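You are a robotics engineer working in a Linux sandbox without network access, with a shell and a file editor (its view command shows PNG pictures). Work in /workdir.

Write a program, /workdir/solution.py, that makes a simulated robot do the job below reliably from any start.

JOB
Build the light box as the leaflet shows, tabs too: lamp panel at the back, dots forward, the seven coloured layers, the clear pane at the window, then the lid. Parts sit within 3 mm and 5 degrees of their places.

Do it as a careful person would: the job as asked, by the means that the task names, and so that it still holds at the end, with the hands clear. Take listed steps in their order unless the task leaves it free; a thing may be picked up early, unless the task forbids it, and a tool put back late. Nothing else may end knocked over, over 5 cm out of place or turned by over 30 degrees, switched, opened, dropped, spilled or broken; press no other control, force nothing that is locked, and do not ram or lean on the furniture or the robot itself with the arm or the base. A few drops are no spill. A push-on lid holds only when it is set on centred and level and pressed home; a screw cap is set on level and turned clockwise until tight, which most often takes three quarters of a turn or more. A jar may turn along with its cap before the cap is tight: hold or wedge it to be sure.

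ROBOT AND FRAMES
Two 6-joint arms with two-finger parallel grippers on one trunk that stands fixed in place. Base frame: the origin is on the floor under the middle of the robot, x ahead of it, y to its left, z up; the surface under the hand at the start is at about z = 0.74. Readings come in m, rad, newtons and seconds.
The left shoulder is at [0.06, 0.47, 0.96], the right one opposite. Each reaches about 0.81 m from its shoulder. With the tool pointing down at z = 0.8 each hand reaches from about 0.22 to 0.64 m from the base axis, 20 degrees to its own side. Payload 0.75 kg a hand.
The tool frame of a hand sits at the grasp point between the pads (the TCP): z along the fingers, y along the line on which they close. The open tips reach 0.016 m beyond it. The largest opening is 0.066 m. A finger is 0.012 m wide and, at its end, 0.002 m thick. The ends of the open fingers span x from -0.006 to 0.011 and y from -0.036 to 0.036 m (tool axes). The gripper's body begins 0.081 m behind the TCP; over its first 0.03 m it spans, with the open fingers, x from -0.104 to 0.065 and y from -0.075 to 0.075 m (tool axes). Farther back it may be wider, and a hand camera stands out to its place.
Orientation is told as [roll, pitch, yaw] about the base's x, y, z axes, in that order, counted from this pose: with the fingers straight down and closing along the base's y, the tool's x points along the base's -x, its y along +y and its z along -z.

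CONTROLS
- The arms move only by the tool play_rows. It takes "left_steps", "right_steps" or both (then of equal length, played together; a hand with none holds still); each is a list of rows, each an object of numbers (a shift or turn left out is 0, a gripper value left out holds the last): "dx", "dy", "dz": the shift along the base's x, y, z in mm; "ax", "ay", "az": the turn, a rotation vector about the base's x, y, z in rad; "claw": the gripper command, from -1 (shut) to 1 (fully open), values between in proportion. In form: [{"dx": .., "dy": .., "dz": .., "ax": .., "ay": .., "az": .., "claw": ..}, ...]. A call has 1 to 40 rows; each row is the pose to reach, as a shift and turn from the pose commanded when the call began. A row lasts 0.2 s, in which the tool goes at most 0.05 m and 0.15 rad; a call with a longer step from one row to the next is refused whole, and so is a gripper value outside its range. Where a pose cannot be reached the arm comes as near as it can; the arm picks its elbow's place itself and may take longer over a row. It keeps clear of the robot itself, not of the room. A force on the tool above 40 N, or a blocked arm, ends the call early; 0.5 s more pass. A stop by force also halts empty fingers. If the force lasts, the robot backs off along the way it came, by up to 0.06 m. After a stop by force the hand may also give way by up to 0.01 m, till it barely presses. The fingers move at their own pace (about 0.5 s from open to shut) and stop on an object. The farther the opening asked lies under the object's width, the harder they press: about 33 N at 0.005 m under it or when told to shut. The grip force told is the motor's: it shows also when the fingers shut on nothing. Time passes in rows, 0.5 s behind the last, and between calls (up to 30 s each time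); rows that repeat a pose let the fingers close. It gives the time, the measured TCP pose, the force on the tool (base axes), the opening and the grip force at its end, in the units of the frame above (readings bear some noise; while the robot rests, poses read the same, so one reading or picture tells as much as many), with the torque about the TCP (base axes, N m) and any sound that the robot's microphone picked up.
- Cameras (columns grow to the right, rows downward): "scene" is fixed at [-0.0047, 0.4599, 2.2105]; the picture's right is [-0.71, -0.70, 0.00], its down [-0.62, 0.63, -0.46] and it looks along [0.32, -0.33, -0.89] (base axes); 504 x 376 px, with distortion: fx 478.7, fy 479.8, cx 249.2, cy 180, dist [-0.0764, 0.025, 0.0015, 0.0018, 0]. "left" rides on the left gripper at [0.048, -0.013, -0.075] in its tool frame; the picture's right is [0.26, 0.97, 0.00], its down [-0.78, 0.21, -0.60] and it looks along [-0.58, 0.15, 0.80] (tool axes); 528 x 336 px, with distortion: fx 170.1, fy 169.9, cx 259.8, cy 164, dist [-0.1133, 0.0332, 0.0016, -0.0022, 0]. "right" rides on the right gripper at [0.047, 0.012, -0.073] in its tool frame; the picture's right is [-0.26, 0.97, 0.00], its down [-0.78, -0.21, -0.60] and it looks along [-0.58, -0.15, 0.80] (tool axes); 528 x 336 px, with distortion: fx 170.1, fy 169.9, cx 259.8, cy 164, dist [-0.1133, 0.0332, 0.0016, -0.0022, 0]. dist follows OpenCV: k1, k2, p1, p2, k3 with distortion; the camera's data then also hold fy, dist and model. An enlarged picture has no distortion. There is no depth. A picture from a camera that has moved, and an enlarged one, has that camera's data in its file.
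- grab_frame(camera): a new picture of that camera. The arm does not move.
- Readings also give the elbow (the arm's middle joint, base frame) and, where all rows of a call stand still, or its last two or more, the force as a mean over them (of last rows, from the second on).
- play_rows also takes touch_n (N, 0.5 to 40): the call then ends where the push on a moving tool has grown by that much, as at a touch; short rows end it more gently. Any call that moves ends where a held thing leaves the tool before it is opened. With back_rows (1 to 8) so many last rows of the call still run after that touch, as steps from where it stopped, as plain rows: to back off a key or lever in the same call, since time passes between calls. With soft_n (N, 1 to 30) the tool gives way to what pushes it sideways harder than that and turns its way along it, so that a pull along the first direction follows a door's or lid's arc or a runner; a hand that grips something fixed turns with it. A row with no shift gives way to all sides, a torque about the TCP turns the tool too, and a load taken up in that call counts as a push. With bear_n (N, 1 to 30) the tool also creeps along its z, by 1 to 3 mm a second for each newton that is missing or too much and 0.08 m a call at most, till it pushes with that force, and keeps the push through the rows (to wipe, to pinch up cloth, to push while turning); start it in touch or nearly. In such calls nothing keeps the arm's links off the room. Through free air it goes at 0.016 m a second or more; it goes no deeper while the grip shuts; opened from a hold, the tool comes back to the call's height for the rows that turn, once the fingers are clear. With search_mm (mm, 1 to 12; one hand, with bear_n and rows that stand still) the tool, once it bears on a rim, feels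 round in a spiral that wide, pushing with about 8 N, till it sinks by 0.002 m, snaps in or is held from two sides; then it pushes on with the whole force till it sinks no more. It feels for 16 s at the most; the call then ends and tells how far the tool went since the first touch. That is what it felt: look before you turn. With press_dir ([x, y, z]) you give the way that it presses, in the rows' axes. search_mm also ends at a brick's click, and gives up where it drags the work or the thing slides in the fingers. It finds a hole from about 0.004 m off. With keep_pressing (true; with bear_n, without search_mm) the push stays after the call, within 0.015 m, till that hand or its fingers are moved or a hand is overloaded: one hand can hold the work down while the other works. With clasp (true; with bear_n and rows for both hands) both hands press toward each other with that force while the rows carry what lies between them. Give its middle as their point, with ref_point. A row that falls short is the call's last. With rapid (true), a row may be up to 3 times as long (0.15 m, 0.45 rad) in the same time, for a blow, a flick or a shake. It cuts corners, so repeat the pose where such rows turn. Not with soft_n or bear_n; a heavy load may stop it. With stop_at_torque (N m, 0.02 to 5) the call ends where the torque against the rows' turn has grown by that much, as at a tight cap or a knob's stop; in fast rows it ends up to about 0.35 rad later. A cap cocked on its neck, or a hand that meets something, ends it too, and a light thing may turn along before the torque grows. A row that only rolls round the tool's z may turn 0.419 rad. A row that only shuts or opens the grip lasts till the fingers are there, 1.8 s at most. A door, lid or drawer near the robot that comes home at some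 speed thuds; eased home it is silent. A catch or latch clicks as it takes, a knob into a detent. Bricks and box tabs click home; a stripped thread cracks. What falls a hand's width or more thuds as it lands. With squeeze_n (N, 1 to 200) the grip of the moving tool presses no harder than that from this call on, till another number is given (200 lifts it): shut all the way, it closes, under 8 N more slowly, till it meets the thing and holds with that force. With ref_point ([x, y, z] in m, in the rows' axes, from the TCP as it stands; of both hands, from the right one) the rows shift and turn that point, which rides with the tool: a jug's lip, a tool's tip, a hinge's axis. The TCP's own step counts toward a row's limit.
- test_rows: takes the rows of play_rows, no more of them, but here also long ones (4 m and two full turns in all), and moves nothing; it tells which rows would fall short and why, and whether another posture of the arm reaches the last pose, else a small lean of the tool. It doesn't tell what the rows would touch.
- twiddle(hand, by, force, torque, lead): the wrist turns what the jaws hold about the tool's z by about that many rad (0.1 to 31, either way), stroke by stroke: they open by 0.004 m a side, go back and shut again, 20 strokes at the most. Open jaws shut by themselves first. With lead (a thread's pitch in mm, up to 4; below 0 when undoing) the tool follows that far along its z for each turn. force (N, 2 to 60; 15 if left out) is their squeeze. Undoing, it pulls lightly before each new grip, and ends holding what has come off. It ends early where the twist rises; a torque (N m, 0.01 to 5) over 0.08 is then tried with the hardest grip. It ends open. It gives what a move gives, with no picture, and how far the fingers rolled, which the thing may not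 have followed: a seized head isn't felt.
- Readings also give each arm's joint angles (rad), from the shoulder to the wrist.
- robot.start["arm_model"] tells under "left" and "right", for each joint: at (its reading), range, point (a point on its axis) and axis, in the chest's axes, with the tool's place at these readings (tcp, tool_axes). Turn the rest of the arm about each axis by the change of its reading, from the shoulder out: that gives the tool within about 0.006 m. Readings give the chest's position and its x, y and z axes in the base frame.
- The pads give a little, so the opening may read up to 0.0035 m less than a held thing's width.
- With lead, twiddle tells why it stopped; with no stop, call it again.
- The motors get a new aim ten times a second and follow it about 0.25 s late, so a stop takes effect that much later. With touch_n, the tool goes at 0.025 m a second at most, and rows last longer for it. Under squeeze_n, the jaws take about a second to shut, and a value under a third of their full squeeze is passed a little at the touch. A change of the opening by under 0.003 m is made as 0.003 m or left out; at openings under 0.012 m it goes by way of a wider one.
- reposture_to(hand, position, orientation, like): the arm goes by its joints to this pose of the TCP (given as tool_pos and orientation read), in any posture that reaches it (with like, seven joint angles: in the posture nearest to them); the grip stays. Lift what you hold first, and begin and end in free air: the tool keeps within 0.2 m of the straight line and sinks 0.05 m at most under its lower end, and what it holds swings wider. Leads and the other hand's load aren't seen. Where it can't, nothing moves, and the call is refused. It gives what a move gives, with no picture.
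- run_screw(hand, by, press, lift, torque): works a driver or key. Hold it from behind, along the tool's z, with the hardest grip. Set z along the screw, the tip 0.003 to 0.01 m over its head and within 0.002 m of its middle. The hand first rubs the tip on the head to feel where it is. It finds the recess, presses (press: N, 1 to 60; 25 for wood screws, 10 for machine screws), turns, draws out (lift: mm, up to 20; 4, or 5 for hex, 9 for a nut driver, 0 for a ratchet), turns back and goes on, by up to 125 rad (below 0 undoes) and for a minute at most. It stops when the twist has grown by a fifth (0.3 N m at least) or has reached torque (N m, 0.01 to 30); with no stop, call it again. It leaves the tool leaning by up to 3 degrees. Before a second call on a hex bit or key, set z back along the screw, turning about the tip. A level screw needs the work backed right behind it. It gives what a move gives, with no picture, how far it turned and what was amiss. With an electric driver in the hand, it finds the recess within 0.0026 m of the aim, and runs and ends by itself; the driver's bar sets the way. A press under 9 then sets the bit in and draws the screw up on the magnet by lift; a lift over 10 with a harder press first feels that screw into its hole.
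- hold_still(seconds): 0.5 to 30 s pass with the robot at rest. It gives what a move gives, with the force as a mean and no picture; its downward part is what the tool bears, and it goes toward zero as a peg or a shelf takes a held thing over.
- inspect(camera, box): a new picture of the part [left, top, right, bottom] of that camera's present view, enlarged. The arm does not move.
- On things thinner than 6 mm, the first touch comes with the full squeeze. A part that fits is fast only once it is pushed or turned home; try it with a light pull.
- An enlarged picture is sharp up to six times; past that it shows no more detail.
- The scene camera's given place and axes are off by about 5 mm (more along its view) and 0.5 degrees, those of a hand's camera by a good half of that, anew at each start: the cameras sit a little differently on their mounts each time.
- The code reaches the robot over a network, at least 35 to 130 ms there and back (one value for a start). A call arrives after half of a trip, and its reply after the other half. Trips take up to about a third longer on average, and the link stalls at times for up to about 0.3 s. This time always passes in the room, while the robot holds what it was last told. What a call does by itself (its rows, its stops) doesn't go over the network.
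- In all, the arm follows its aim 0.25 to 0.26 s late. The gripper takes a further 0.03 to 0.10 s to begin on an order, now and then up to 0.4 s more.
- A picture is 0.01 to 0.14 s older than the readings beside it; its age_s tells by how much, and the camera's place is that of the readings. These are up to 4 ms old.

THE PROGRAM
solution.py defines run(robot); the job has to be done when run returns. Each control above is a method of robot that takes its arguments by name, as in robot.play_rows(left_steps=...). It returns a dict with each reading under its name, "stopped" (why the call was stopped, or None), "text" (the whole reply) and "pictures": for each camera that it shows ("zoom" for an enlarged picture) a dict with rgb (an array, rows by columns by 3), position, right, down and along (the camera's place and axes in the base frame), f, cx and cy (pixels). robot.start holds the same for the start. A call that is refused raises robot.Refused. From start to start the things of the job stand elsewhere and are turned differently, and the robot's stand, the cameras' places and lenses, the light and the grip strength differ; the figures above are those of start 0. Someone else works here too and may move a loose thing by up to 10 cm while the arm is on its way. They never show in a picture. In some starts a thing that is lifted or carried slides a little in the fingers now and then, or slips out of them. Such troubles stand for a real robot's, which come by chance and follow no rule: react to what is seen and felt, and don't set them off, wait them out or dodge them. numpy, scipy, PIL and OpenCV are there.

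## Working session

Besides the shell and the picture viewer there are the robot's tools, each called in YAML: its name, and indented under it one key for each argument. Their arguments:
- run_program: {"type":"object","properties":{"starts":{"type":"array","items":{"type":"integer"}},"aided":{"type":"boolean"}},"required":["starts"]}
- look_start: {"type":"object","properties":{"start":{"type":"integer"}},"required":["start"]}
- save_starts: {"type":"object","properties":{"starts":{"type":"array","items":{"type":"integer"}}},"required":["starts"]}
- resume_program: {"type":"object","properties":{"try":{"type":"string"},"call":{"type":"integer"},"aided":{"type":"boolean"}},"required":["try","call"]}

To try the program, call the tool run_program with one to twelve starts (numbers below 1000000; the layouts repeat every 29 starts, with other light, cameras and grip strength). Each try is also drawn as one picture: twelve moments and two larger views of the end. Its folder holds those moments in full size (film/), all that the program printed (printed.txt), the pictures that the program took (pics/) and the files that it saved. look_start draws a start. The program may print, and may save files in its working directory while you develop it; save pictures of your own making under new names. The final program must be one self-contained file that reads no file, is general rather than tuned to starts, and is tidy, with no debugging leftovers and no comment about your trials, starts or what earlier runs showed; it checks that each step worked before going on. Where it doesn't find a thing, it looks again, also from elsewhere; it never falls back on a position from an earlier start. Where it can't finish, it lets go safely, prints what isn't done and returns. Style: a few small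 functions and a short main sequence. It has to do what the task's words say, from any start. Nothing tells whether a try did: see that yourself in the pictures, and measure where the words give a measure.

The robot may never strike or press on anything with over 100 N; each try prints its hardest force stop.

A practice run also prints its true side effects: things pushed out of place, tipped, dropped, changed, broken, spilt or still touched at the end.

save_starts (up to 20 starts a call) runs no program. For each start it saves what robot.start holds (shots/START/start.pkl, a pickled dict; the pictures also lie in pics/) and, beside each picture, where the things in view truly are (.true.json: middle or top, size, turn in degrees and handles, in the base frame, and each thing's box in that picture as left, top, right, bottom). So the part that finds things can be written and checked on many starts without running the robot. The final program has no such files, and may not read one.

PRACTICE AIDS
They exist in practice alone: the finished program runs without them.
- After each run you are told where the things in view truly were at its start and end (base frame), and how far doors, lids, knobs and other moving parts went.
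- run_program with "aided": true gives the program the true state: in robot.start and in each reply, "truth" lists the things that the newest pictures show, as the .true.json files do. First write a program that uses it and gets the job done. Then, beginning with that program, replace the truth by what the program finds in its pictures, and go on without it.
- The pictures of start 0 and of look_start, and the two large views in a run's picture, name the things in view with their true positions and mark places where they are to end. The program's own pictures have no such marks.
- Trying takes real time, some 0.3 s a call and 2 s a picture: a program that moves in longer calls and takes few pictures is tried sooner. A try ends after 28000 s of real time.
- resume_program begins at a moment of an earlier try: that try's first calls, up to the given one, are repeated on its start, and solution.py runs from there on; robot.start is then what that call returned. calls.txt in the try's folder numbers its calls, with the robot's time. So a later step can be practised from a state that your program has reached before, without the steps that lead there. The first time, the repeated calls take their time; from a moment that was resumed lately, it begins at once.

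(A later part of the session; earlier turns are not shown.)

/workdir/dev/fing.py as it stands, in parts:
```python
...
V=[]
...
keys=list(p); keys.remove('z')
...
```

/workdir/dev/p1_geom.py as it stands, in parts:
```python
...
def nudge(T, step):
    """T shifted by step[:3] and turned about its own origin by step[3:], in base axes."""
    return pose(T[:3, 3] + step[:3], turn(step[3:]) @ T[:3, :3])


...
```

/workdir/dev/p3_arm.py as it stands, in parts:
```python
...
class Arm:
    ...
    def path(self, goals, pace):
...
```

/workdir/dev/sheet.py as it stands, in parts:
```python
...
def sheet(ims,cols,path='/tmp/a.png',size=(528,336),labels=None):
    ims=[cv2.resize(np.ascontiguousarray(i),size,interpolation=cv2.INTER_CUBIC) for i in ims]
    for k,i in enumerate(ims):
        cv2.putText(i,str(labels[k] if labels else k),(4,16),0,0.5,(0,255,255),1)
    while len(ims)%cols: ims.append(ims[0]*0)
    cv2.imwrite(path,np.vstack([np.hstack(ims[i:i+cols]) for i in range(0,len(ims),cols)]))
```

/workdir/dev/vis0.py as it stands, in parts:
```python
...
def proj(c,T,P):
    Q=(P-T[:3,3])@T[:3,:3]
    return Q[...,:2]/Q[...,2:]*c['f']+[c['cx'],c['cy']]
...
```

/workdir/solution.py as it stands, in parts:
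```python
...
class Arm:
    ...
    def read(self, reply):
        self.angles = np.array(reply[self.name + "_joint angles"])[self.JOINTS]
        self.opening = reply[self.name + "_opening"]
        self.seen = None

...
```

```bash
cd /workdir; cat dev/vis0.py dev/collect.py dev/fing.py dev/sheet.py dev/mock.py
```

```text
import numpy as np, cv2, pickle
from scipy.spatial.transform import Rotation as Rot
from scipy.ndimage import map_coordinates
from scipy.optimize import least_squares
def pose(p=(0,0,0),R=np.eye(3)):
    T=np.eye(4); T[:3,:3]=R; T[:3,3]=p; return T
def campose(c):
    return pose(c['position'],Rot.from_matrix(np.c_[c['right'],c['down'],c['along']]).as_matrix())
def proj(c,T,P):
    Q=(P-T[:3,3])@T[:3,:3]
    return Q[...,:2]/Q[...,2:]*c['f']+[c['cx'],c['cy']]
def nudge(T,d): return pose(T[:3,3]+d[:3],Rot.from_rotvec(d[3:]).as_matrix()@T[:3,:3])
def inside(B,P): return ((P[:,None]>B[:,0])&(P[:,None]<B[:,1])).all(2).any(1)
def sample(B,step):
    idx=[];W=[];D=[]
    for b,(lo,hi) in enumerate(B):
        for a in range(3):
            i,j=(a+1)%3,(a+2)%3; n=max(1,int((hi[a]-lo[a])/step))
            if hi[a]-lo[a]<0.0035: continue
            for u in (0,1):
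                for v in (0,1):
                    w=np.zeros((n,3)); w[:,a]=(np.arange(n)+.5)/n; w[:,i]=u; w[:,j]=v
                    P=lo+w*(hi-lo); E=np.eye(3)*1e-4
                    occ=sum(inside(B,P+s*E[i]+t*E[j]).astype(int) for s in (-1,1) for t in (-1,1))
                    k=occ%2==1
                    idx+=[b]*k.sum(); W+=list(w[k]); D+=[np.eye(3)[a]]*k.sum()
    return np.array(idx),np.array(W),np.array(D)
def points(B,idx,W): return B[idx,0]+W*(B[idx,1]-B[idx,0])
def hidden(B,P,eye):
    d=eye-P; d=np.where(abs(d)<1e-9,1e-9,d)
    a=(B[:,0]+2e-5-P[:,None])/d[:,None]; b=(B[:,1]-2e-5-P[:,None])/d[:,None]
    t0=np.minimum(a,b).max(2); t1=np.maximum(a,b).min(2)
    return ((t1>t0)&(t1>0)&(t0<1)).any(1)
def search(c,u,n,rad):
    img=cv2.GaussianBlur(c['rgb'].astype(np.float32),(0,0),0.6)
    s=np.arange(-rad-1,rad+1.01,0.5); t=np.c_[-n[:,1],n[:,0]]
    prof=0
    for k in (-2,-1,0,1,2):
        q=(u[:,None]+s[None,:,None]*n[:,None]+k*t[:,None]).astype(np.float32)
        prof=prof+cv2.remap(img,q[...,0],q[...,1],cv2.INTER_LINEAR,borderMode=cv2.BORDER_REPLICATE)/5
    g=np.linalg.norm(prof[:,2:]-prof[:,:-2],axis=2); s=s[1:-1]
    pk=(g[:,1:-1]>=g[:,:-2])&(g[:,1:-1]>g[:,2:])
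    sc=pk*np.minimum(g[:,1:-1],25)*np.exp(-0.5*(s[1:-1]/(0.7*rad))**2)
    j=sc.argmax(1)+1; r=np.arange(len(u)); a,b,cc=g[r,j-1],g[r,j],g[r,j+1]
    off=s[j]+0.25*(a-cc)/np.minimum(a-2*b+cc,-1e-6)
    return off,np.where(sc.max(1)>0,b,0)
def overlay(c,uvs,k=2,gamma=0.7):
    im=cv2.resize((255*(c['rgb'][:,:,::-1]/255.)**gamma).astype(np.uint8),None,fx=k,fy=k,interpolation=cv2.INTER_CUBIC)
    for u,col in uvs:
        for x in u:
            if np.isfinite(x).all() and abs(x).max()<3000: cv2.circle(im,tuple(np.round(((x+.5)*k-.5)*16).astype(int)),16,col,-1,cv2.LINE_AA,4)
    return im
def sym(x0,x1,y0,y1,z0,z1): return [[[x0,y0,z0],[x1,y1,z1]],[[x0,-y1,z0],[x1,-y0,z1]]]
def frame_boxes(p):
    X,Y,H=57,72.5,93; yi=p['yi']
    B=sym(-X,X,yi,Y,0,H)+[[[p['xb'],-yi,0],[X,yi,H]],[[-X,-yi,p['zt']],[p['xf'],yi,H]],[[-X,-yi,0],[p['xf'],yi,p['zb']]],[[-X,-yi,0],[X,yi,p['floor']]]]
    for k in range(1,9):
        x=p['x0']+(k-4.5)*p['pitch']
        B+=sym(x-p['rw'],x+p['rw'],p['yr'],yi,0,p['zr'])+sym(x-p['tw'],x+p['tw'],p['yr'],yi,H-2,H)
    return np.array(B,float)/1000
FP=dict(yi=66.5,xb=53,zt=85,xf=-53,zb=10,floor=4,x0=0,pitch=11,rw=3.5,tw=1.2,yr=61.5,zr=88)
def coarse(c,T,P,D,sig,n=3000):
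    g=cv2.GaussianBlur(c['rgb'].astype(np.float32),(0,0),1.0)
    gx=cv2.Sobel(g,cv2.CV_32F,1,0); gy=cv2.Sobel(g,cv2.CV_32F,0,1)
    k=(gx**2+gy**2).argmax(2)[...,None]; gx=np.take_along_axis(gx,k,2)[...,0]; gy=np.take_along_axis(gy,k,2)[...,0]
    e=cv2.Canny(gx.astype(np.int16),gy.astype(np.int16),15,40,L2gradient=True)>0
    ang=np.arctan2(gy,gx)
    DT=np.stack([cv2.distanceTransform((~(e&(np.abs(np.cos(ang-b*np.pi/12))>np.cos(0.25)))).astype(np.uint8),cv2.DIST_L2,3) for b in range(12)])
    u=proj(c,T,P); t=proj(c,T,P+D*1e-3)-u; bins=np.round((np.arctan2(t[:,1],t[:,0])+np.pi/2)/np.pi*12).astype(int)%12
    rng=np.random.default_rng(0); H=np.zeros((1,6)); h,w=e.shape
    for s,tau in [(1,15),(.4,10),(.2,6),(.1,4),(.04,3)]:
        d=H[rng.integers(len(H),size=n)]+rng.normal(size=(n,6))*sig*s
        R=Rot.from_rotvec(d[:,3:]).as_matrix()
        c0=P.mean(0)
        Q=np.einsum('hij,pj->hpi',R,P-c0)+c0+d[:,None,:3]
        uu=np.round(proj(c,T,Q)).astype(int)
        ok=(uu[...,0]>=0)&(uu[...,0]<w)&(uu[...,1]>=0)&(uu[...,1]<h)
        cost=np.where(ok,np.minimum(DT[bins,uu[...,1].clip(0,h-1),uu[...,0].clip(0,w-1)],tau),tau*0.8).mean(1)
        o=np.argsort(cost)[:30]; H=d[o]
    d=H[0]; R=Rot.from_rotvec(d[3:]).as_matrix(); M=pose(c0+d[:3]-R@c0,R)
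    return np.linalg.inv(M)@T,cost[o[0]]
def loadpic(path):
    import json
    c=json.load(open(path+'.json')); c['rgb']=cv2.imread(path+'.png')[:,:,::-1].copy(); return c
import pickle
def pix(c,T,P):
    Q=place(inv(T),P); x=Q[:,:2]/Q[:,2:]; r2=np.minimum((x*x).sum(1,keepdims=True),3)
    return x*(1+c['dist'][0]*r2+c['dist'][1]*r2*r2)*c['f']+[c['cx'],c['cy']]
def run(robot):
    log=[]
    arms={h:Arm(robot,h) for h in SIDE}
    truth={t['name']:t for t in robot.start['truth']}
    F=np.array(truth['white light box frame']['centre']); F[2]=0.748
    def zoom(cam,box,tag):
        p=robot.inspect(camera=cam,box=[int(b) for b in box])['pictures']['zoom']
        a=arms.get(cam)
        log.append(dict(tag=tag,cam=cam,pic=p,q=None if a is None else a.angles,opening=None if a is None else a.opening))
    sc=robot.start['pictures']['scene']
    def sz(c,s,tag):
        P=np.array(c)+np.array([[i,j,k] for i in (-1,1) for j in (-1,1) for k in (-1,1)])*s
        u=pix(sc,camera_pose(sc),P); zoom('scene',np.r_[u.min(0).clip(0),np.minimum(u.max(0),[504,376])],tag)
    for h,a in arms.items():
        print(a.move(pointing([0.28,a.side*0.40,1.0],0,0)))
    log.append(dict(tag='scene',cam='scene',pic=robot.grab_frame(camera='scene')['pictures']['scene']))
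    sz(F+[0,0,.05],[.08,.09,.05],'frame')
    sz(F+[.05,.22,.07],[.14,.11,.03],'lrack'); sz(F+[.05,-.22,.07],[.14,.11,.03],'rrack')
    sz(truth['wooden light box lid']['centre'],[.11,.11,.03],'lid')
    for h,a in arms.items():
        s=a.side
        a.move(pointing([0.36,s*0.40,0.96],0,0.3))
        zoom(h,[150,80,390,230],'fingers')
        a.move(pointing(F+[-0.125,s*0.03,0.20],-s*0.1,0.9)); a.move(pointing(F+[-0.125,s*0.03,0.20],-s*0.1,0.9))
        print(h,'obs',gap(a.tool(),pointing(F+[-0.125,s*0.03,0.20],-s*0.1,0.9)).round(4),a.angles)
        zoom(h,[130,0,400,172],'obs')
        G=pointing(F+[(0.117 if s>0 else -0.063)-0.03,s*(0.205+0.062+0.035),0.085+0.06],-s*np.pi/2,0.87)
        a.move(shifted(G,[0,0,0.06]),G); a.move(G)
        print(h,'rack',gap(a.tool(),G).round(4),a.angles)
        zoom(h,[100,0,428,208],'rack')
        a.move(shifted(G,[0,0,0.06]),pointing([0.36,s*0.40,0.96],0,0.3),claw=-0.3)
        zoom(h,[150,80,390,230],'fingers')
    pickle.dump((robot.start,log),open('log.pkl','wb'))
import sys,glob,pickle; sys.path.insert(0,'/workdir/dev'); sys.path.insert(0,'/workdir')
from sheet import sheet
from vis0 import *
import solution as S
def segs(p,g):
    out=[]
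    for s in (1,-1):
        y=s*(g+p['g']); L=30; z=p['z']
        xa,xb=p['xa'],p['xb']
        out+=[[[xa,y,z],[xa+p['ka']*L,y,z-L]],[[xa,y+s*p['t'],z],[xa+p['ko']*L,y+s*(p['t']+p['kt']*L),z-L]],[[xb,y,z],[xb-p['kb']*L,y,z-L]],[[xa,y,z],[xb,y,z]]]
    return np.array(out)/1000
def pts(p,g):
    G=segs(p,g); t=np.linspace(.12,.9,10)[None,:,None]
    return (G[:,None,0]+t*(G[:,None,1]-G[:,None,0])).reshape(-1,3), np.repeat(G[:,1]-G[:,0],10,0)
p=dict(g=1.0,z=16,xa=8.5,xb=-2,ka=.33,kb=.33,ko=.33,t=2,kt=.27)
V=[]
for f in sorted(glob.glob('runs/008_*/log.pkl'))+['runs/007_start2/log.pkl']:
    st,L=pickle.load(open(f,'rb'))
    for h in ('left','right'):
        class R: start=st
        a=S.Arm(R,h)
        es=[e for e in L if e['tag']=='fingers' and e['cam']==h]
        T=np.linalg.inv(S.pose(st[h+'_tool_pos'],Rot.from_euler('xyz',st[h+'_orientation']).as_matrix()@np.diag([-1.,1,-1])))@campose(st['pictures'][h])
        V.append(dict(es=es,T0=T,d=np.zeros(3),m=a.mount))
for v in V:
    e=v['es'][0]; P,D=pts(p,e['opening']*500); D=D/np.linalg.norm(D,axis=1)[:,None]
    T,c=coarse(e['pic'],v['T0'],P,D,np.array([.003]*3+[1e-5]*3)); v['d']=T[:3,3]-v['T0'][:3,3]
keys=list(p); keys.remove('z')
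for rad in (8,5,4,3,2,2):
    obs=[]
    for i,v in enumerate(V):
        T=nudge(v['T0'],np.r_[v['d'],0,0,0])
        for e in v['es']:
            P,D=pts(p,e['opening']*500); u=proj(e['pic'],T,P); t=proj(e['pic'],T,P+D*.01)-u; t/=np.linalg.norm(t,axis=1)[:,None]; n=np.c_[-t[:,1],t[:,0]]
            off,g=search(e['pic'],u,n,rad); ok=(g>6)&(u>3).all(1)&(u<[525,332]).all(1)
            if e['opening']<0.04: ok&=np.tile(np.repeat([1,1,0,0],10),2)>0
            obs.append((i,e,ok,n[ok],(u+n*off[:,None])[ok]))
    def f(x):
        q=dict(p); q.update(zip(keys,x)); d=x[len(keys):].reshape(-1,3)/1000; r=[d.ravel()*300]
        for i,e,ok,n,m in obs:
            r.append(((proj(e['pic'],nudge(V[i]['T0'],np.r_[d[i],0,0,0]),pts(q,e['opening']*500)[0][ok])-m)*n).sum(1))
        r[0]=r[0]*.3
        return np.concatenate(r+[np.repeat(d.mean(0)*300,30)])
    s=least_squares(f,np.r_[[p[k] for k in keys],np.concatenate([v['d'] for v in V])*1000],loss='cauchy',f_scale=.3+.15*rad,max_nfev=20,x_scale='jac')
    p.update(zip(keys,s.x))
    for v,d in zip(V,s.x[len(keys):].reshape(-1,3)): v['d']=d/1000
    print(rad,np.median(abs(s.fun)).round(2),{k:round(float(x),3) for k,x in p.items()})
print((np.array([v['d'] for v in V])*1000).round(1).T)
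print((np.array([v['m'][:3,3]-v['T0'][:3,3] for v in V])*1000).round(1).T)
ims=[]
for v in V[:3]:
    for e in v['es']:
        ims.append(overlay(e['pic'],[(proj(e['pic'],nudge(v['T0'],np.r_[v['d'],0,0,0]),pts(p,e['opening']*500)[0]),(0,0,255))]))
sheet(ims,3,size=(600,380))
import cv2,numpy as np
def sheet(ims,cols,path='/tmp/a.png',size=(528,336),labels=None):
    ims=[cv2.resize(np.ascontiguousarray(i),size,interpolation=cv2.INTER_CUBIC) for i in ims]
    for k,i in enumerate(ims):
        cv2.putText(i,str(labels[k] if labels else k),(4,16),0,0.5,(0,255,255),1)
    while len(ims)%cols: ims.append(ims[0]*0)
    cv2.imwrite(path,np.vstack([np.hstack(ims[i:i+cols]) for i in range(0,len(ims),cols)]))
import pickle,json,numpy as np,sys
sys.path.insert(0,'/workdir')
import solution as S
class Mock:
    class Refused(Exception): pass
    def __init__(s,n):
        s.start=pickle.load(open(f'/workdir/shots/{n}/start.pkl','rb')); s.start['truth']=json.load(open(f'/workdir/shots/{n}/pics/000_scene.true.json'))['things']
        s.a={h:S.Arm(s,h) for h in S.SIDE}; s.q={h:a.angles.copy() for h,a in s.a.items()}; s.rows=0
    def reply(s):
        r=dict(s.start)
        for h in s.q: r[h+'_joint angles']=np.insert(s.q[h],2,0)
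        return r
    def play_rows(s,**k):
        for key,rows in k.items():
            if not key.endswith('_steps'): continue
            h=key[:-6]; a=s.a[h]; T0=a.forward(s.q[h]); T=T0
            for r in rows:
                T1=S.nudge(T0,np.array([r[x] for x in ('dx','dy','dz','ax','ay','az')])/[1000,1000,1000,1,1,1]); g=S.gap(T,T1); T=T1
                assert np.linalg.norm(g[:3])<.05 and np.linalg.norm(g[3:])<.15,g
                s.q[h]=a.inverse(T,s.q[h]); assert s.q[h][4]>.25,s.q[h]; s.rows+=1
        return s.reply()
    def inspect(s,camera,box): return {'pictures':{'zoom':s.start['pictures'][camera]}}
    def grab_frame(s,camera): return s.start
if __name__=='__main__':
    for n in (0,2):
        m=Mock(n); S.run(m); print(m.rows)
```

```bash
cd /workdir; cat > /tmp/show.py <<'E'
import sys,pickle; sys.path.insert(0,'/workdir/dev')
from sheet import sheet
st,L=pickle.load(open(sys.argv[1],'rb'))
ims=[e['pic']['rgb'][:,:,::-1] for e in L]
sheet(ims,4,size=(480,310),labels=[f"{i} {e['tag']} {e['cam']}" for i,e in enumerate(L)])
E
python /tmp/show.py runs/008_start0/log.pkl; python -c "
import json
d=json.load(open('shots/0/pics/000_scene.true.json'))
for t in d['things']: print(t)
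print([k for k in d])
"
```

```text
{'name': 'clear pane', 'centre': [0.432, -0.175, 0.801], 'size': [0.13, 0.002, 0.107], 'yaw': -90.0, 'tilt': 2, 'foot_top_z': [0.748, 0.855], 'box': [274, 159, 301, 190]}
{'name': 'purple landscape layer', 'centre': [0.492, 0.235, 0.801], 'size': [0.13, 0.002, 0.107], 'yaw': -90.0, 'tilt': 2, 'foot_top_z': [0.748, 0.855], 'box': [168, 224, 202, 262]}
{'name': 'blue landscape layer', 'centre': [0.465, -0.175, 0.801], 'size': [0.13, 0.002, 0.107], 'yaw': -90.0, 'tilt': 0, 'foot_top_z': [0.748, 0.855], 'box': [266, 148, 294, 184]}
{'name': 'teal landscape layer', 'centre': [0.452, 0.235, 0.801], 'size': [0.13, 0.002, 0.107], 'yaw': -90.0, 'tilt': 2, 'foot_top_z': [0.748, 0.855], 'box': [177, 232, 211, 271]}
{'name': 'green landscape layer', 'centre': [0.502, -0.175, 0.801], 'size': [0.13, 0.002, 0.107], 'yaw': -90.0, 'tilt': 2, 'foot_top_z': [0.748, 0.855], 'box': [259, 142, 285, 177]}
{'name': 'yellow landscape layer', 'centre': [0.572, 0.235, 0.801], 'size': [0.13, 0.002, 0.107], 'yaw': -90.0, 'tilt': 2, 'foot_top_z': [0.748, 0.855], 'box': [151, 207, 186, 245]}
{'name': 'orange landscape layer', 'centre': [0.532, 0.235, 0.801], 'size': [0.13, 0.002, 0.107], 'yaw': -90.0, 'tilt': 2, 'foot_top_z': [0.748, 0.855], 'box': [160, 216, 194, 254]}
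{'name': 'pink landscape layer', 'centre': [0.537, -0.175, 0.801], 'size': [0.13, 0.002, 0.107], 'yaw': -90.0, 'tilt': 2, 'foot_top_z': [0.748, 0.855], 'box': [251, 134, 278, 171]}
{'name': 'white lamp panel', 'centre': [0.612, 0.235, 0.801], 'size': [0.13, 0.002, 0.107], 'yaw': -90.0, 'tilt': 2, 'foot_top_z': [0.748, 0.855], 'box': [143, 200, 178, 237]}
{'name': 'wooden light box lid', 'centre': [0.66, -0.15, 0.776], 'size': [0.155, 0.124, 0.057], 'yaw': 75.0, 'tilt': 0, 'foot_top_z': [0.748, 0.805], 'box': [206, 117, 262, 166]}
{'name': 'white light box frame', 'centre': [0.495, 0.03, 0.794], 'size': [0.145, 0.114, 0.093], 'yaw': -90.0, 'tilt': 0, 'foot_top_z': [0.748, 0.841], 'box': [202, 169, 259, 231]}
{'name': 'slate project board', 'centre': [0.565, 0.03, 0.755], 'size': [0.72, 0.33, 0.03], 'yaw': -90.0, 'tilt': 0, 'foot_top_z': [0.74, 0.77], 'box': [105, 104, 313, 302]}
{'name': 'teal box right lid wing', 'centre': [0.5, 1.006, 0.741], 'handles': [[0.489, 0.996, 0.741]], 'moves': 'turns', 'axis': [0.0, 1.0, 0.0], 'pivot': [0.518, 1.009, 0.741], 'now': 0.0, 'shut_open': [90.0, 0.0]}
{'name': 'teal box lid flap', 'centre': [0.6, 0.914, 0.741], 'handles': [[0.6, 0.903, 0.741]], 'moves': 'turns', 'axis': [-1.0, 0.0, 0.0], 'pivot': [0.6, 0.932, 0.741], 'now': 0.0, 'shut_open': [90.0, 0.0], 'box': [-13, 360, 0, 377]}
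['time_s', 'things']
```

View /tmp/a.png

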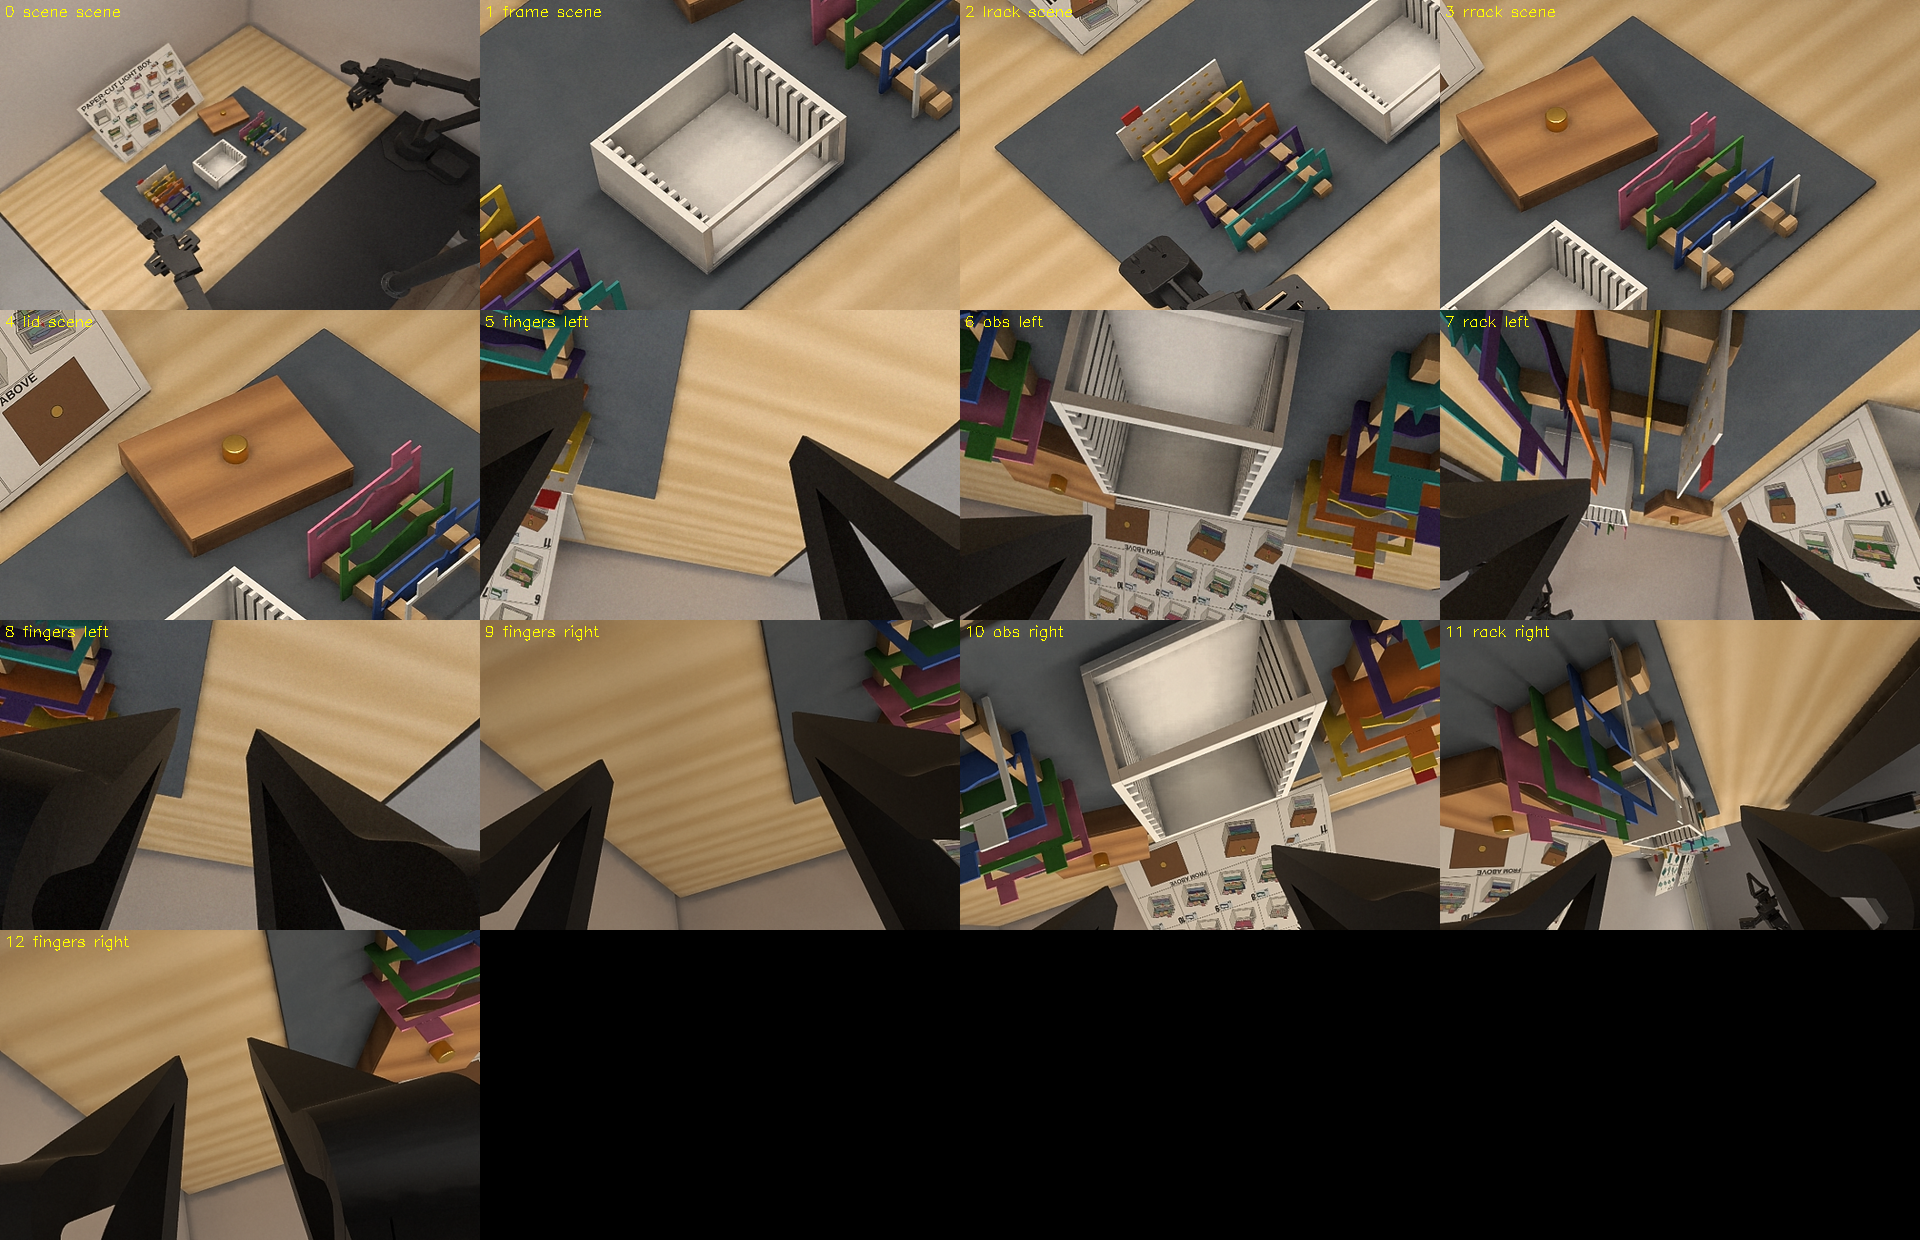

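```bash
cd /workdir; cp solution.py dev/old_solution.py; sed -i 's/import solution as S/import old_solution as S/' dev/fing.py; cat > /tmp/f2.py <<'E'
import re
s=open('/workdir/dev/fing.py').read()
s=s.replace("""    for s in (1,-1):
        y=s*(g+p['g']); L=30; z=p['z']""","""    P=p
    for s in (1,-1):
        p=dict(P); p.update({k[:-1]:v for k,v in P.items() if k[-1]==('+' if s>0 else '-')})
        y=s*(g+p['g']); L=24; z=p['z']""")
s=s.replace("p=dict(g=1.0,z=16,xa=8.5,xb=-2,ka=.33,kb=.33,ko=.33,t=2,kt=.27)","p=dict(g=0.,z=16); p.update({k+s:v for k,v in dict(xa=8.5,xb=-1.5,ka=.33,kb=.28,ko=.25,t=1.2,kt=.4).items() for s in '+-'})")
s=s.replace("for v in V[:3]:\n    for e in v['es']:","for v in V[:4]:\n    for e in v['es'][:1]:").replace("sheet(ims,3,size=(600,380))","sheet(ims,2,size=(900,570))").replace("(0,0,255))]))","(0,0,255))],gamma=0.45))")
exec(s)
E
python /tmp/f2.py
```

```text
8 0.45 {'g': -0.151, 'z': 16.0, 'xa+': 8.381, 'xa-': 8.615, 'xb+': -1.828, 'xb-': -1.368, 'ka+': 0.353, 'ka-': 0.354, 'kb+': 0.19, 'kb-': 0.212, 'ko+': 0.18, 'ko-': 0.17, 't+': 1.01, 't-': 0.652, 'kt+': 0.503, 'kt-': 0.537}
5 0.36 {'g': -0.14, 'z': 16.0, 'xa+': 8.427, 'xa-': 8.52, 'xb+': -1.817, 'xb-': -1.576, 'ka+': 0.351, 'ka-': 0.358, 'kb+': 0.198, 'kb-': 0.202, 'ko+': 0.18, 'ko-': 0.171, 't+': 0.933, 't-': 0.92, 'kt+': 0.486, 'kt-': 0.517}
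4 0.35 {'g': -0.135, 'z': 16.0, 'xa+': 8.414, 'xa-': 8.516, 'xb+': -1.796, 'xb-': -1.576, 'ka+': 0.35, 'ka-': 0.359, 'kb+': 0.203, 'kb-': 0.203, 'ko+': 0.179, 'ko-': 0.172, 't+': 0.967, 't-': 0.924, 'kt+': 0.489, 'kt-': 0.515}
3 0.32 {'g': -0.126, 'z': 16.0, 'xa+': 8.382, 'xa-': 8.483, 'xb+': -1.801, 'xb-': -1.601, 'ka+': 0.351, 'ka-': 0.361, 'kb+': 0.205, 'kb-': 0.206, 'ko+': 0.18, 'ko-': 0.172, 't+': 1.033, 't-': 0.983, 'kt+': 0.488, 'kt-': 0.514}
2 0.28 {'g': -0.1, 'z': 16.0, 'xa+': 8.304, 'xa-': 8.424, 'xb+': -1.822, 'xb-': -1.657, 'ka+': 0.352, 'ka-': 0.362, 'kb+': 0.21, 'kb-': 0.21, 'ko+': 0.179, 'ko-': 0.171, 't+': 1.142, 't-': 0.994, 'kt+': 0.49, 'kt-': 0.514}
2 0.28 {'g': -0.098, 'z': 16.0, 'xa+': 8.286, 'xa-': 8.412, 'xb+': -1.827, 'xb-': -1.665, 'ka+': 0.352, 'ka-': 0.362, 'kb+': 0.211, 'kb-': 0.211, 'ko+': 0.179, 'ko-': 0.171, 't+': 1.174, 't-': 1.011, 'kt+': 0.49, 'kt-': 0.514}
[[-4.3  7.3  2.1  0.6 -2.9  0.1 -1.7  0.5 -1.8 -1.3  0.   1.5]
 [ 3.1  1.5  2.2 -4.9  0.7  2.9  0.9  0.5  0.9 -2.3  0.5  3. ]
 [ 3.8 -7.3  2.2 -2.5  3.   1.   0.7  1.3 -3.7  0.7 -1.5 -2.2]]
[[-0.4  0.  -0.3  0.1 -0.1 -0.7 -0.4 -0.1 -0.2 -0.1 -0.  -0.2]
 [-0.1  0.3 -0.   0.4 -0.2 -0.1 -0.3  0.   0.1 -0.3 -0.2 -0.4]
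 [ 0.1  0.4 -0.1  0.1  0.1  0.2  0.2  0.   0.2 -0.3  0.2  0.1]]
```

View /tmp/a.png

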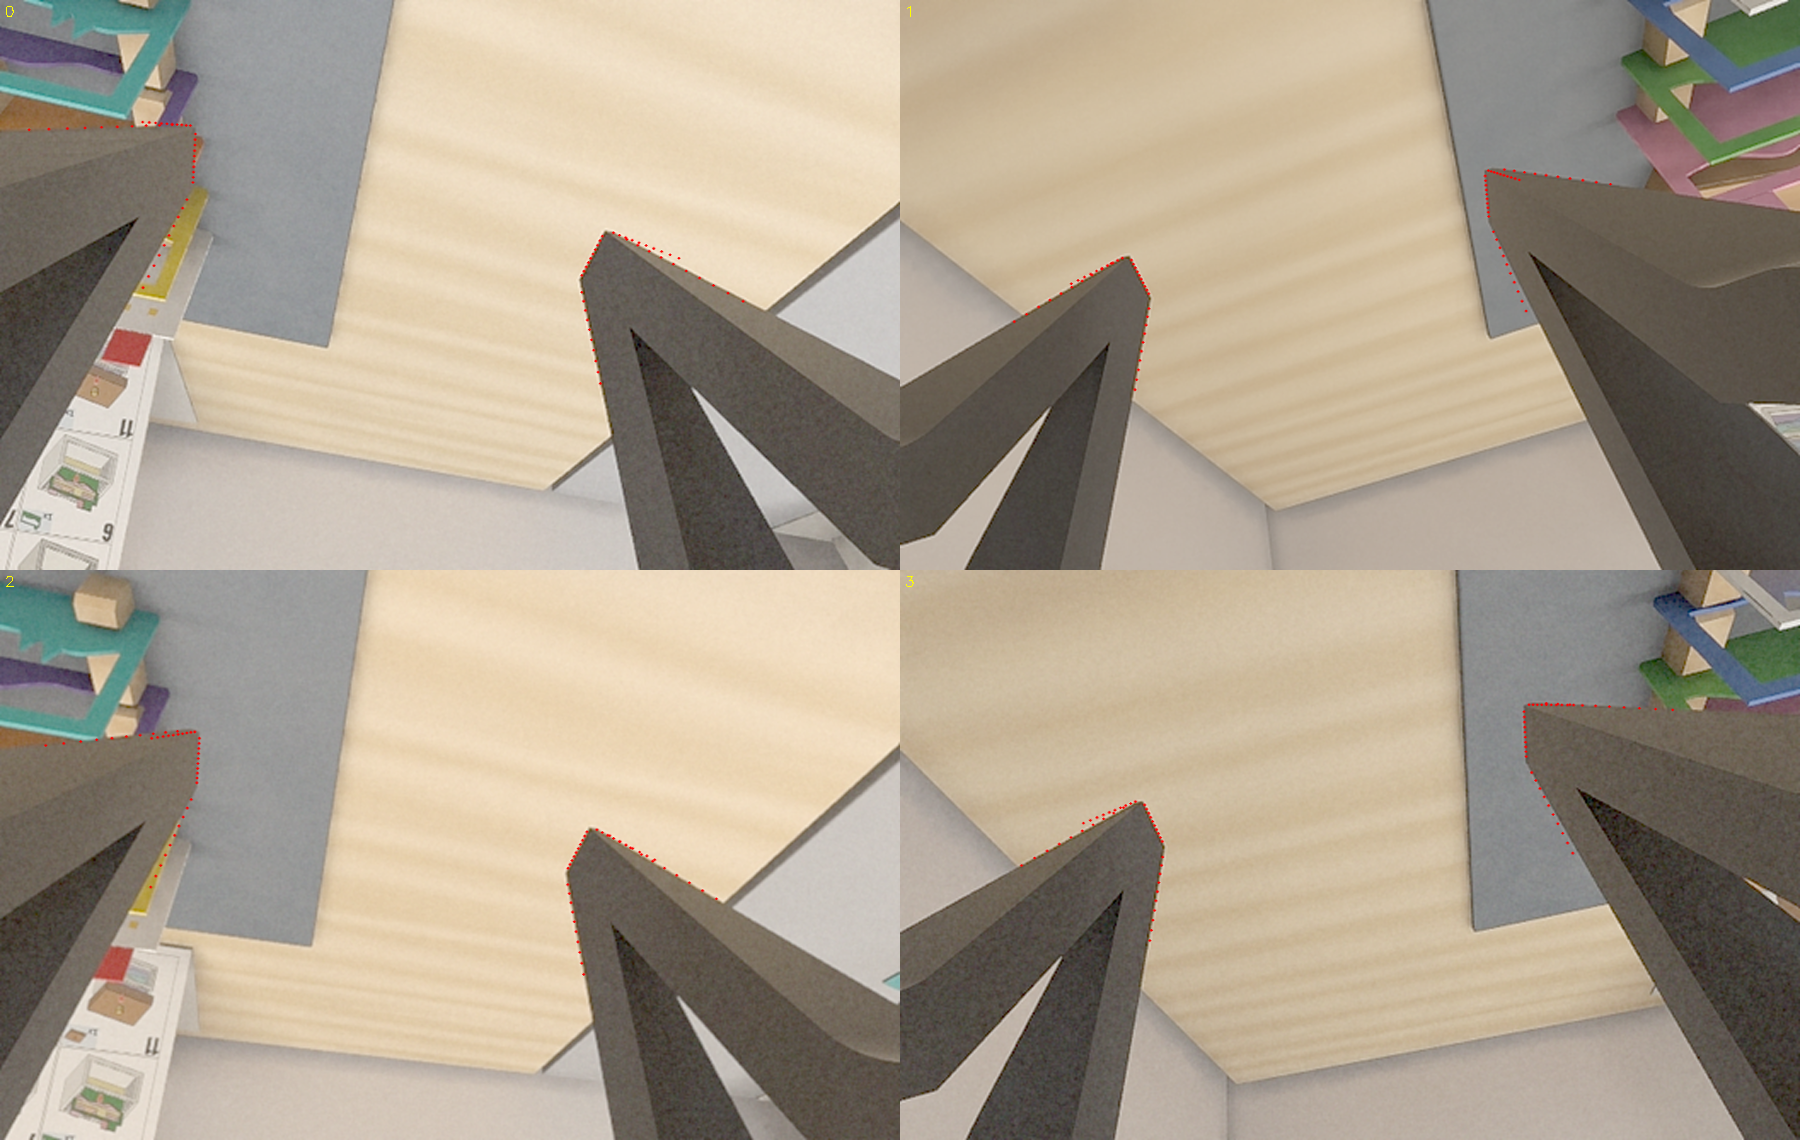

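```bash
cd /workdir; cat >> /tmp/f2.py <<'E'
ims=[]
for v in V[2:4]:
    e=v['es'][0]; T=nudge(v['T0'],np.r_[v['d'],0,0,0])
    for s in (1,-1):
        z,x=np.meshgrid(np.linspace(-30,20,501),np.linspace(22,-18,401))
        u=proj(e['pic'],T,np.stack([x,0*x+s*e['opening']*500,z],-1)/1000).astype(np.float32)
        im=cv2.remap((255*(e['pic']['rgb'][:,:,::-1]/255.)**.4).astype(np.uint8),u[...,0],u[...,1],cv2.INTER_CUBIC)
        for k in range(0,501,100): im[:,k]=(0,0,255)
        for k in range(20,401,100): im[k]=(0,0,255)
        ims.append(im)
sheet(ims,2,size=(751,601))
E
python /tmp/f2.py >/dev/null
```

```text
(no output)
```

View /tmp/a.png

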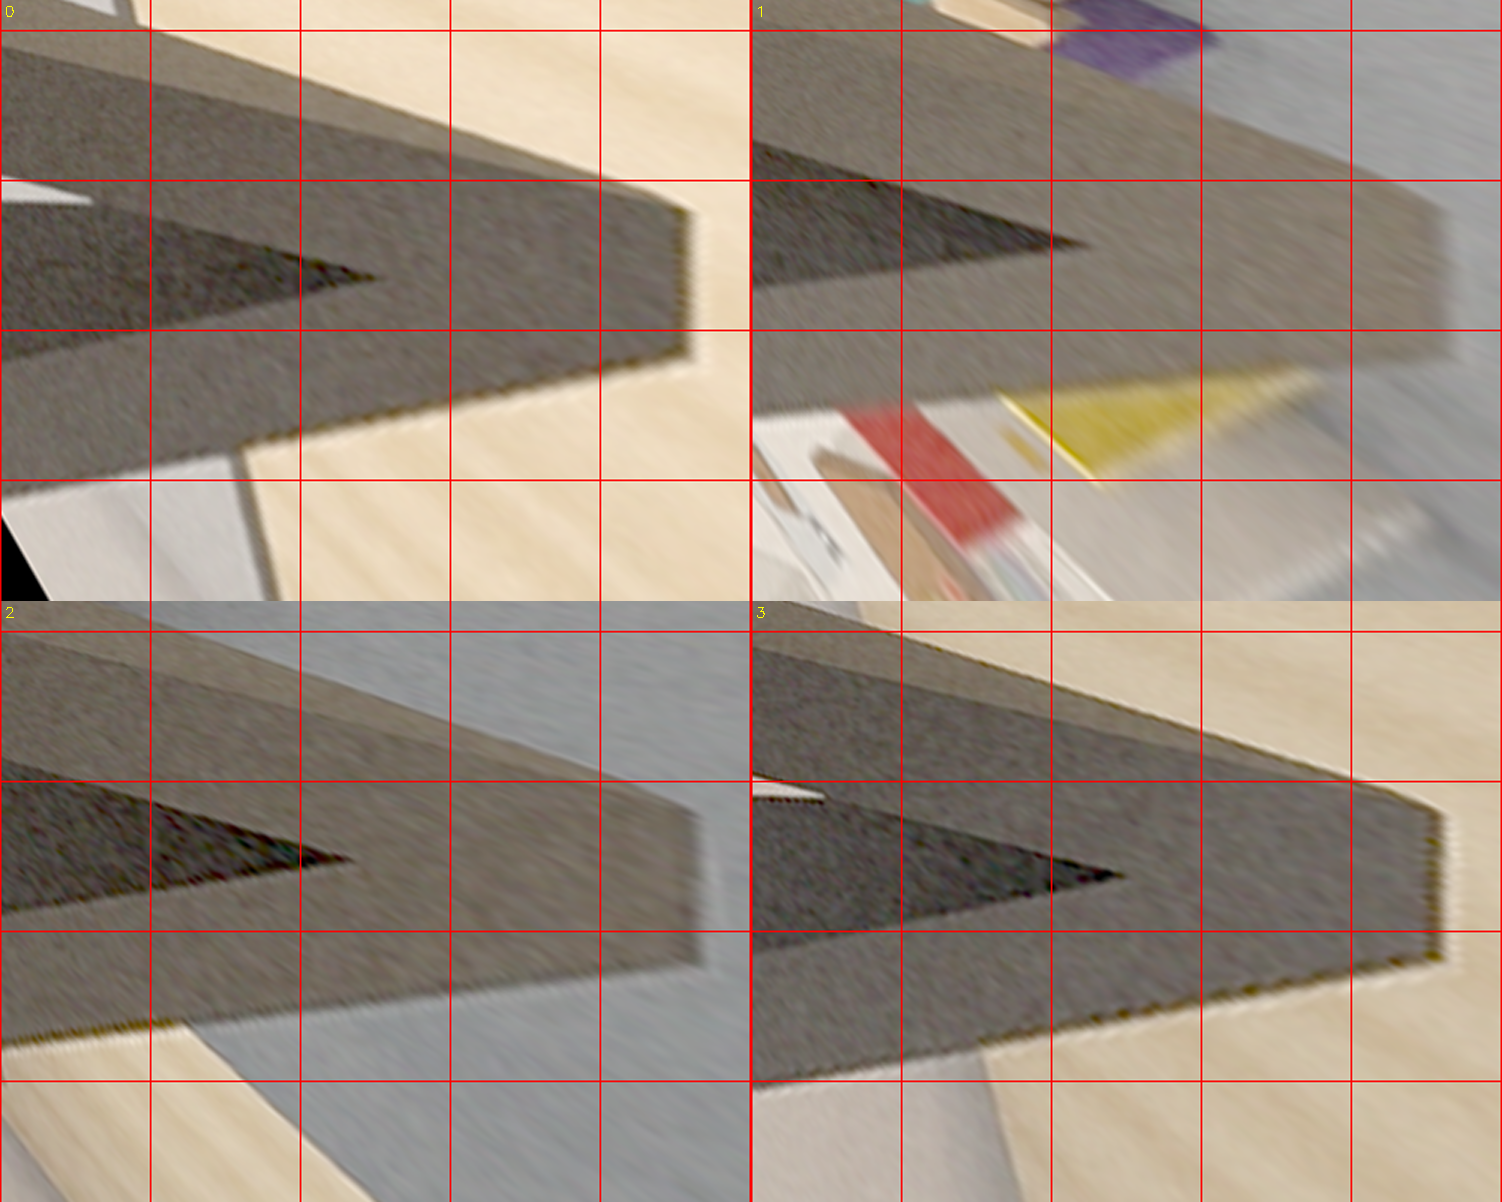

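```bash
cd /workdir; cat > /tmp/f2.py <<'E'
s=open('/workdir/dev/fing.py').read()
s=s.replace("L=30","L=26").replace("[xa+p['ka']*L,y,z-L]","[xa+p['ka']*L,y+s*p['ki']*L,z-L]").replace("[xb-p['kb']*L,y,z-L]","[xb-p['kb']*L,y+s*p['ki']*L,z-L]")
s=s.replace("p=dict(g=1.0,z=16,xa=8.5,xb=-2,ka=.33,kb=.33,ko=.33,t=2,kt=.27)","p=dict(g=0.,z=16,xa=8.3,xb=-1.8,ka=.23,kb=.24,ko=.23,t=1.5,kt=.3,ki=.06)")
s=s.replace("if e['opening']<0.04: ok&=np.tile(np.repeat([1,1,0,0],10),2)>0","ok&=np.tile(np.repeat([0,1,1,1] if e['opening']>.04 else [0,1,0,0],10),2)>0")
s=s.replace("keys.remove('z')","keys.remove('z'); keys.remove('ka'); keys.remove('kt')")
s=s.replace("for v in V[:3]:\n    for e in v['es']:","for v in V[2:4]:\n    for e in v['es']:").replace("sheet(ims,3,size=(600,380))","sheet(ims,2,size=(800,500))").replace("(0,0,255))]))","(0,0,255))],gamma=0.45))")
exec(s)
E
python /tmp/f2.py
```

```text
8 0.23 {'g': -1.021, 'z': 16.0, 'xa': 8.06, 'xb': -0.558, 'ka': 0.23, 'kb': 0.377, 'ko': 0.25, 't': 4.541, 'kt': 0.3, 'ki': 0.112}
5 0.23 {'g': -0.934, 'z': 16.0, 'xa': 7.802, 'xb': -0.702, 'ka': 0.23, 'kb': 0.391, 'ko': 0.25, 't': 5.29, 'kt': 0.3, 'ki': 0.116}
4 0.22 {'g': -0.83, 'z': 16.0, 'xa': 7.676, 'xb': -0.855, 'ka': 0.23, 'kb': 0.381, 'ko': 0.25, 't': 5.336, 'kt': 0.3, 'ki': 0.11}
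3 0.2 {'g': -0.759, 'z': 16.0, 'xa': 7.615, 'xb': -0.96, 'ka': 0.23, 'kb': 0.379, 'ko': 0.249, 't': 5.285, 'kt': 0.3, 'ki': 0.109}
2 0.2 {'g': -0.685, 'z': 16.0, 'xa': 7.569, 'xb': -1.067, 'ka': 0.23, 'kb': 0.373, 'ko': 0.248, 't': 5.183, 'kt': 0.3, 'ki': 0.106}
2 0.2 {'g': -0.68, 'z': 16.0, 'xa': 7.572, 'xb': -1.074, 'ka': 0.23, 'kb': 0.371, 'ko': 0.248, 't': 5.169, 'kt': 0.3, 'ki': 0.105}
[[-4.3  7.2  2.   0.5 -3.   0.2 -1.7  0.6 -1.7 -1.3  0.2  1.4]
 [ 3.2  1.4  2.4 -5.   0.9  3.1  1.   0.5  0.8 -2.4  0.5  3. ]
 [ 5.2 -5.8  3.8 -1.   4.7  1.7  2.1  2.5 -2.8  2.4 -0.2 -0.7]]
[[-0.4  0.  -0.3  0.1 -0.1 -0.7 -0.4 -0.1 -0.2 -0.1 -0.  -0.2]
 [-0.1  0.3 -0.   0.4 -0.2 -0.1 -0.3  0.   0.1 -0.3 -0.2 -0.4]
 [ 0.1  0.4 -0.1  0.1  0.1  0.2  0.2  0.   0.2 -0.3  0.2  0.1]]
```

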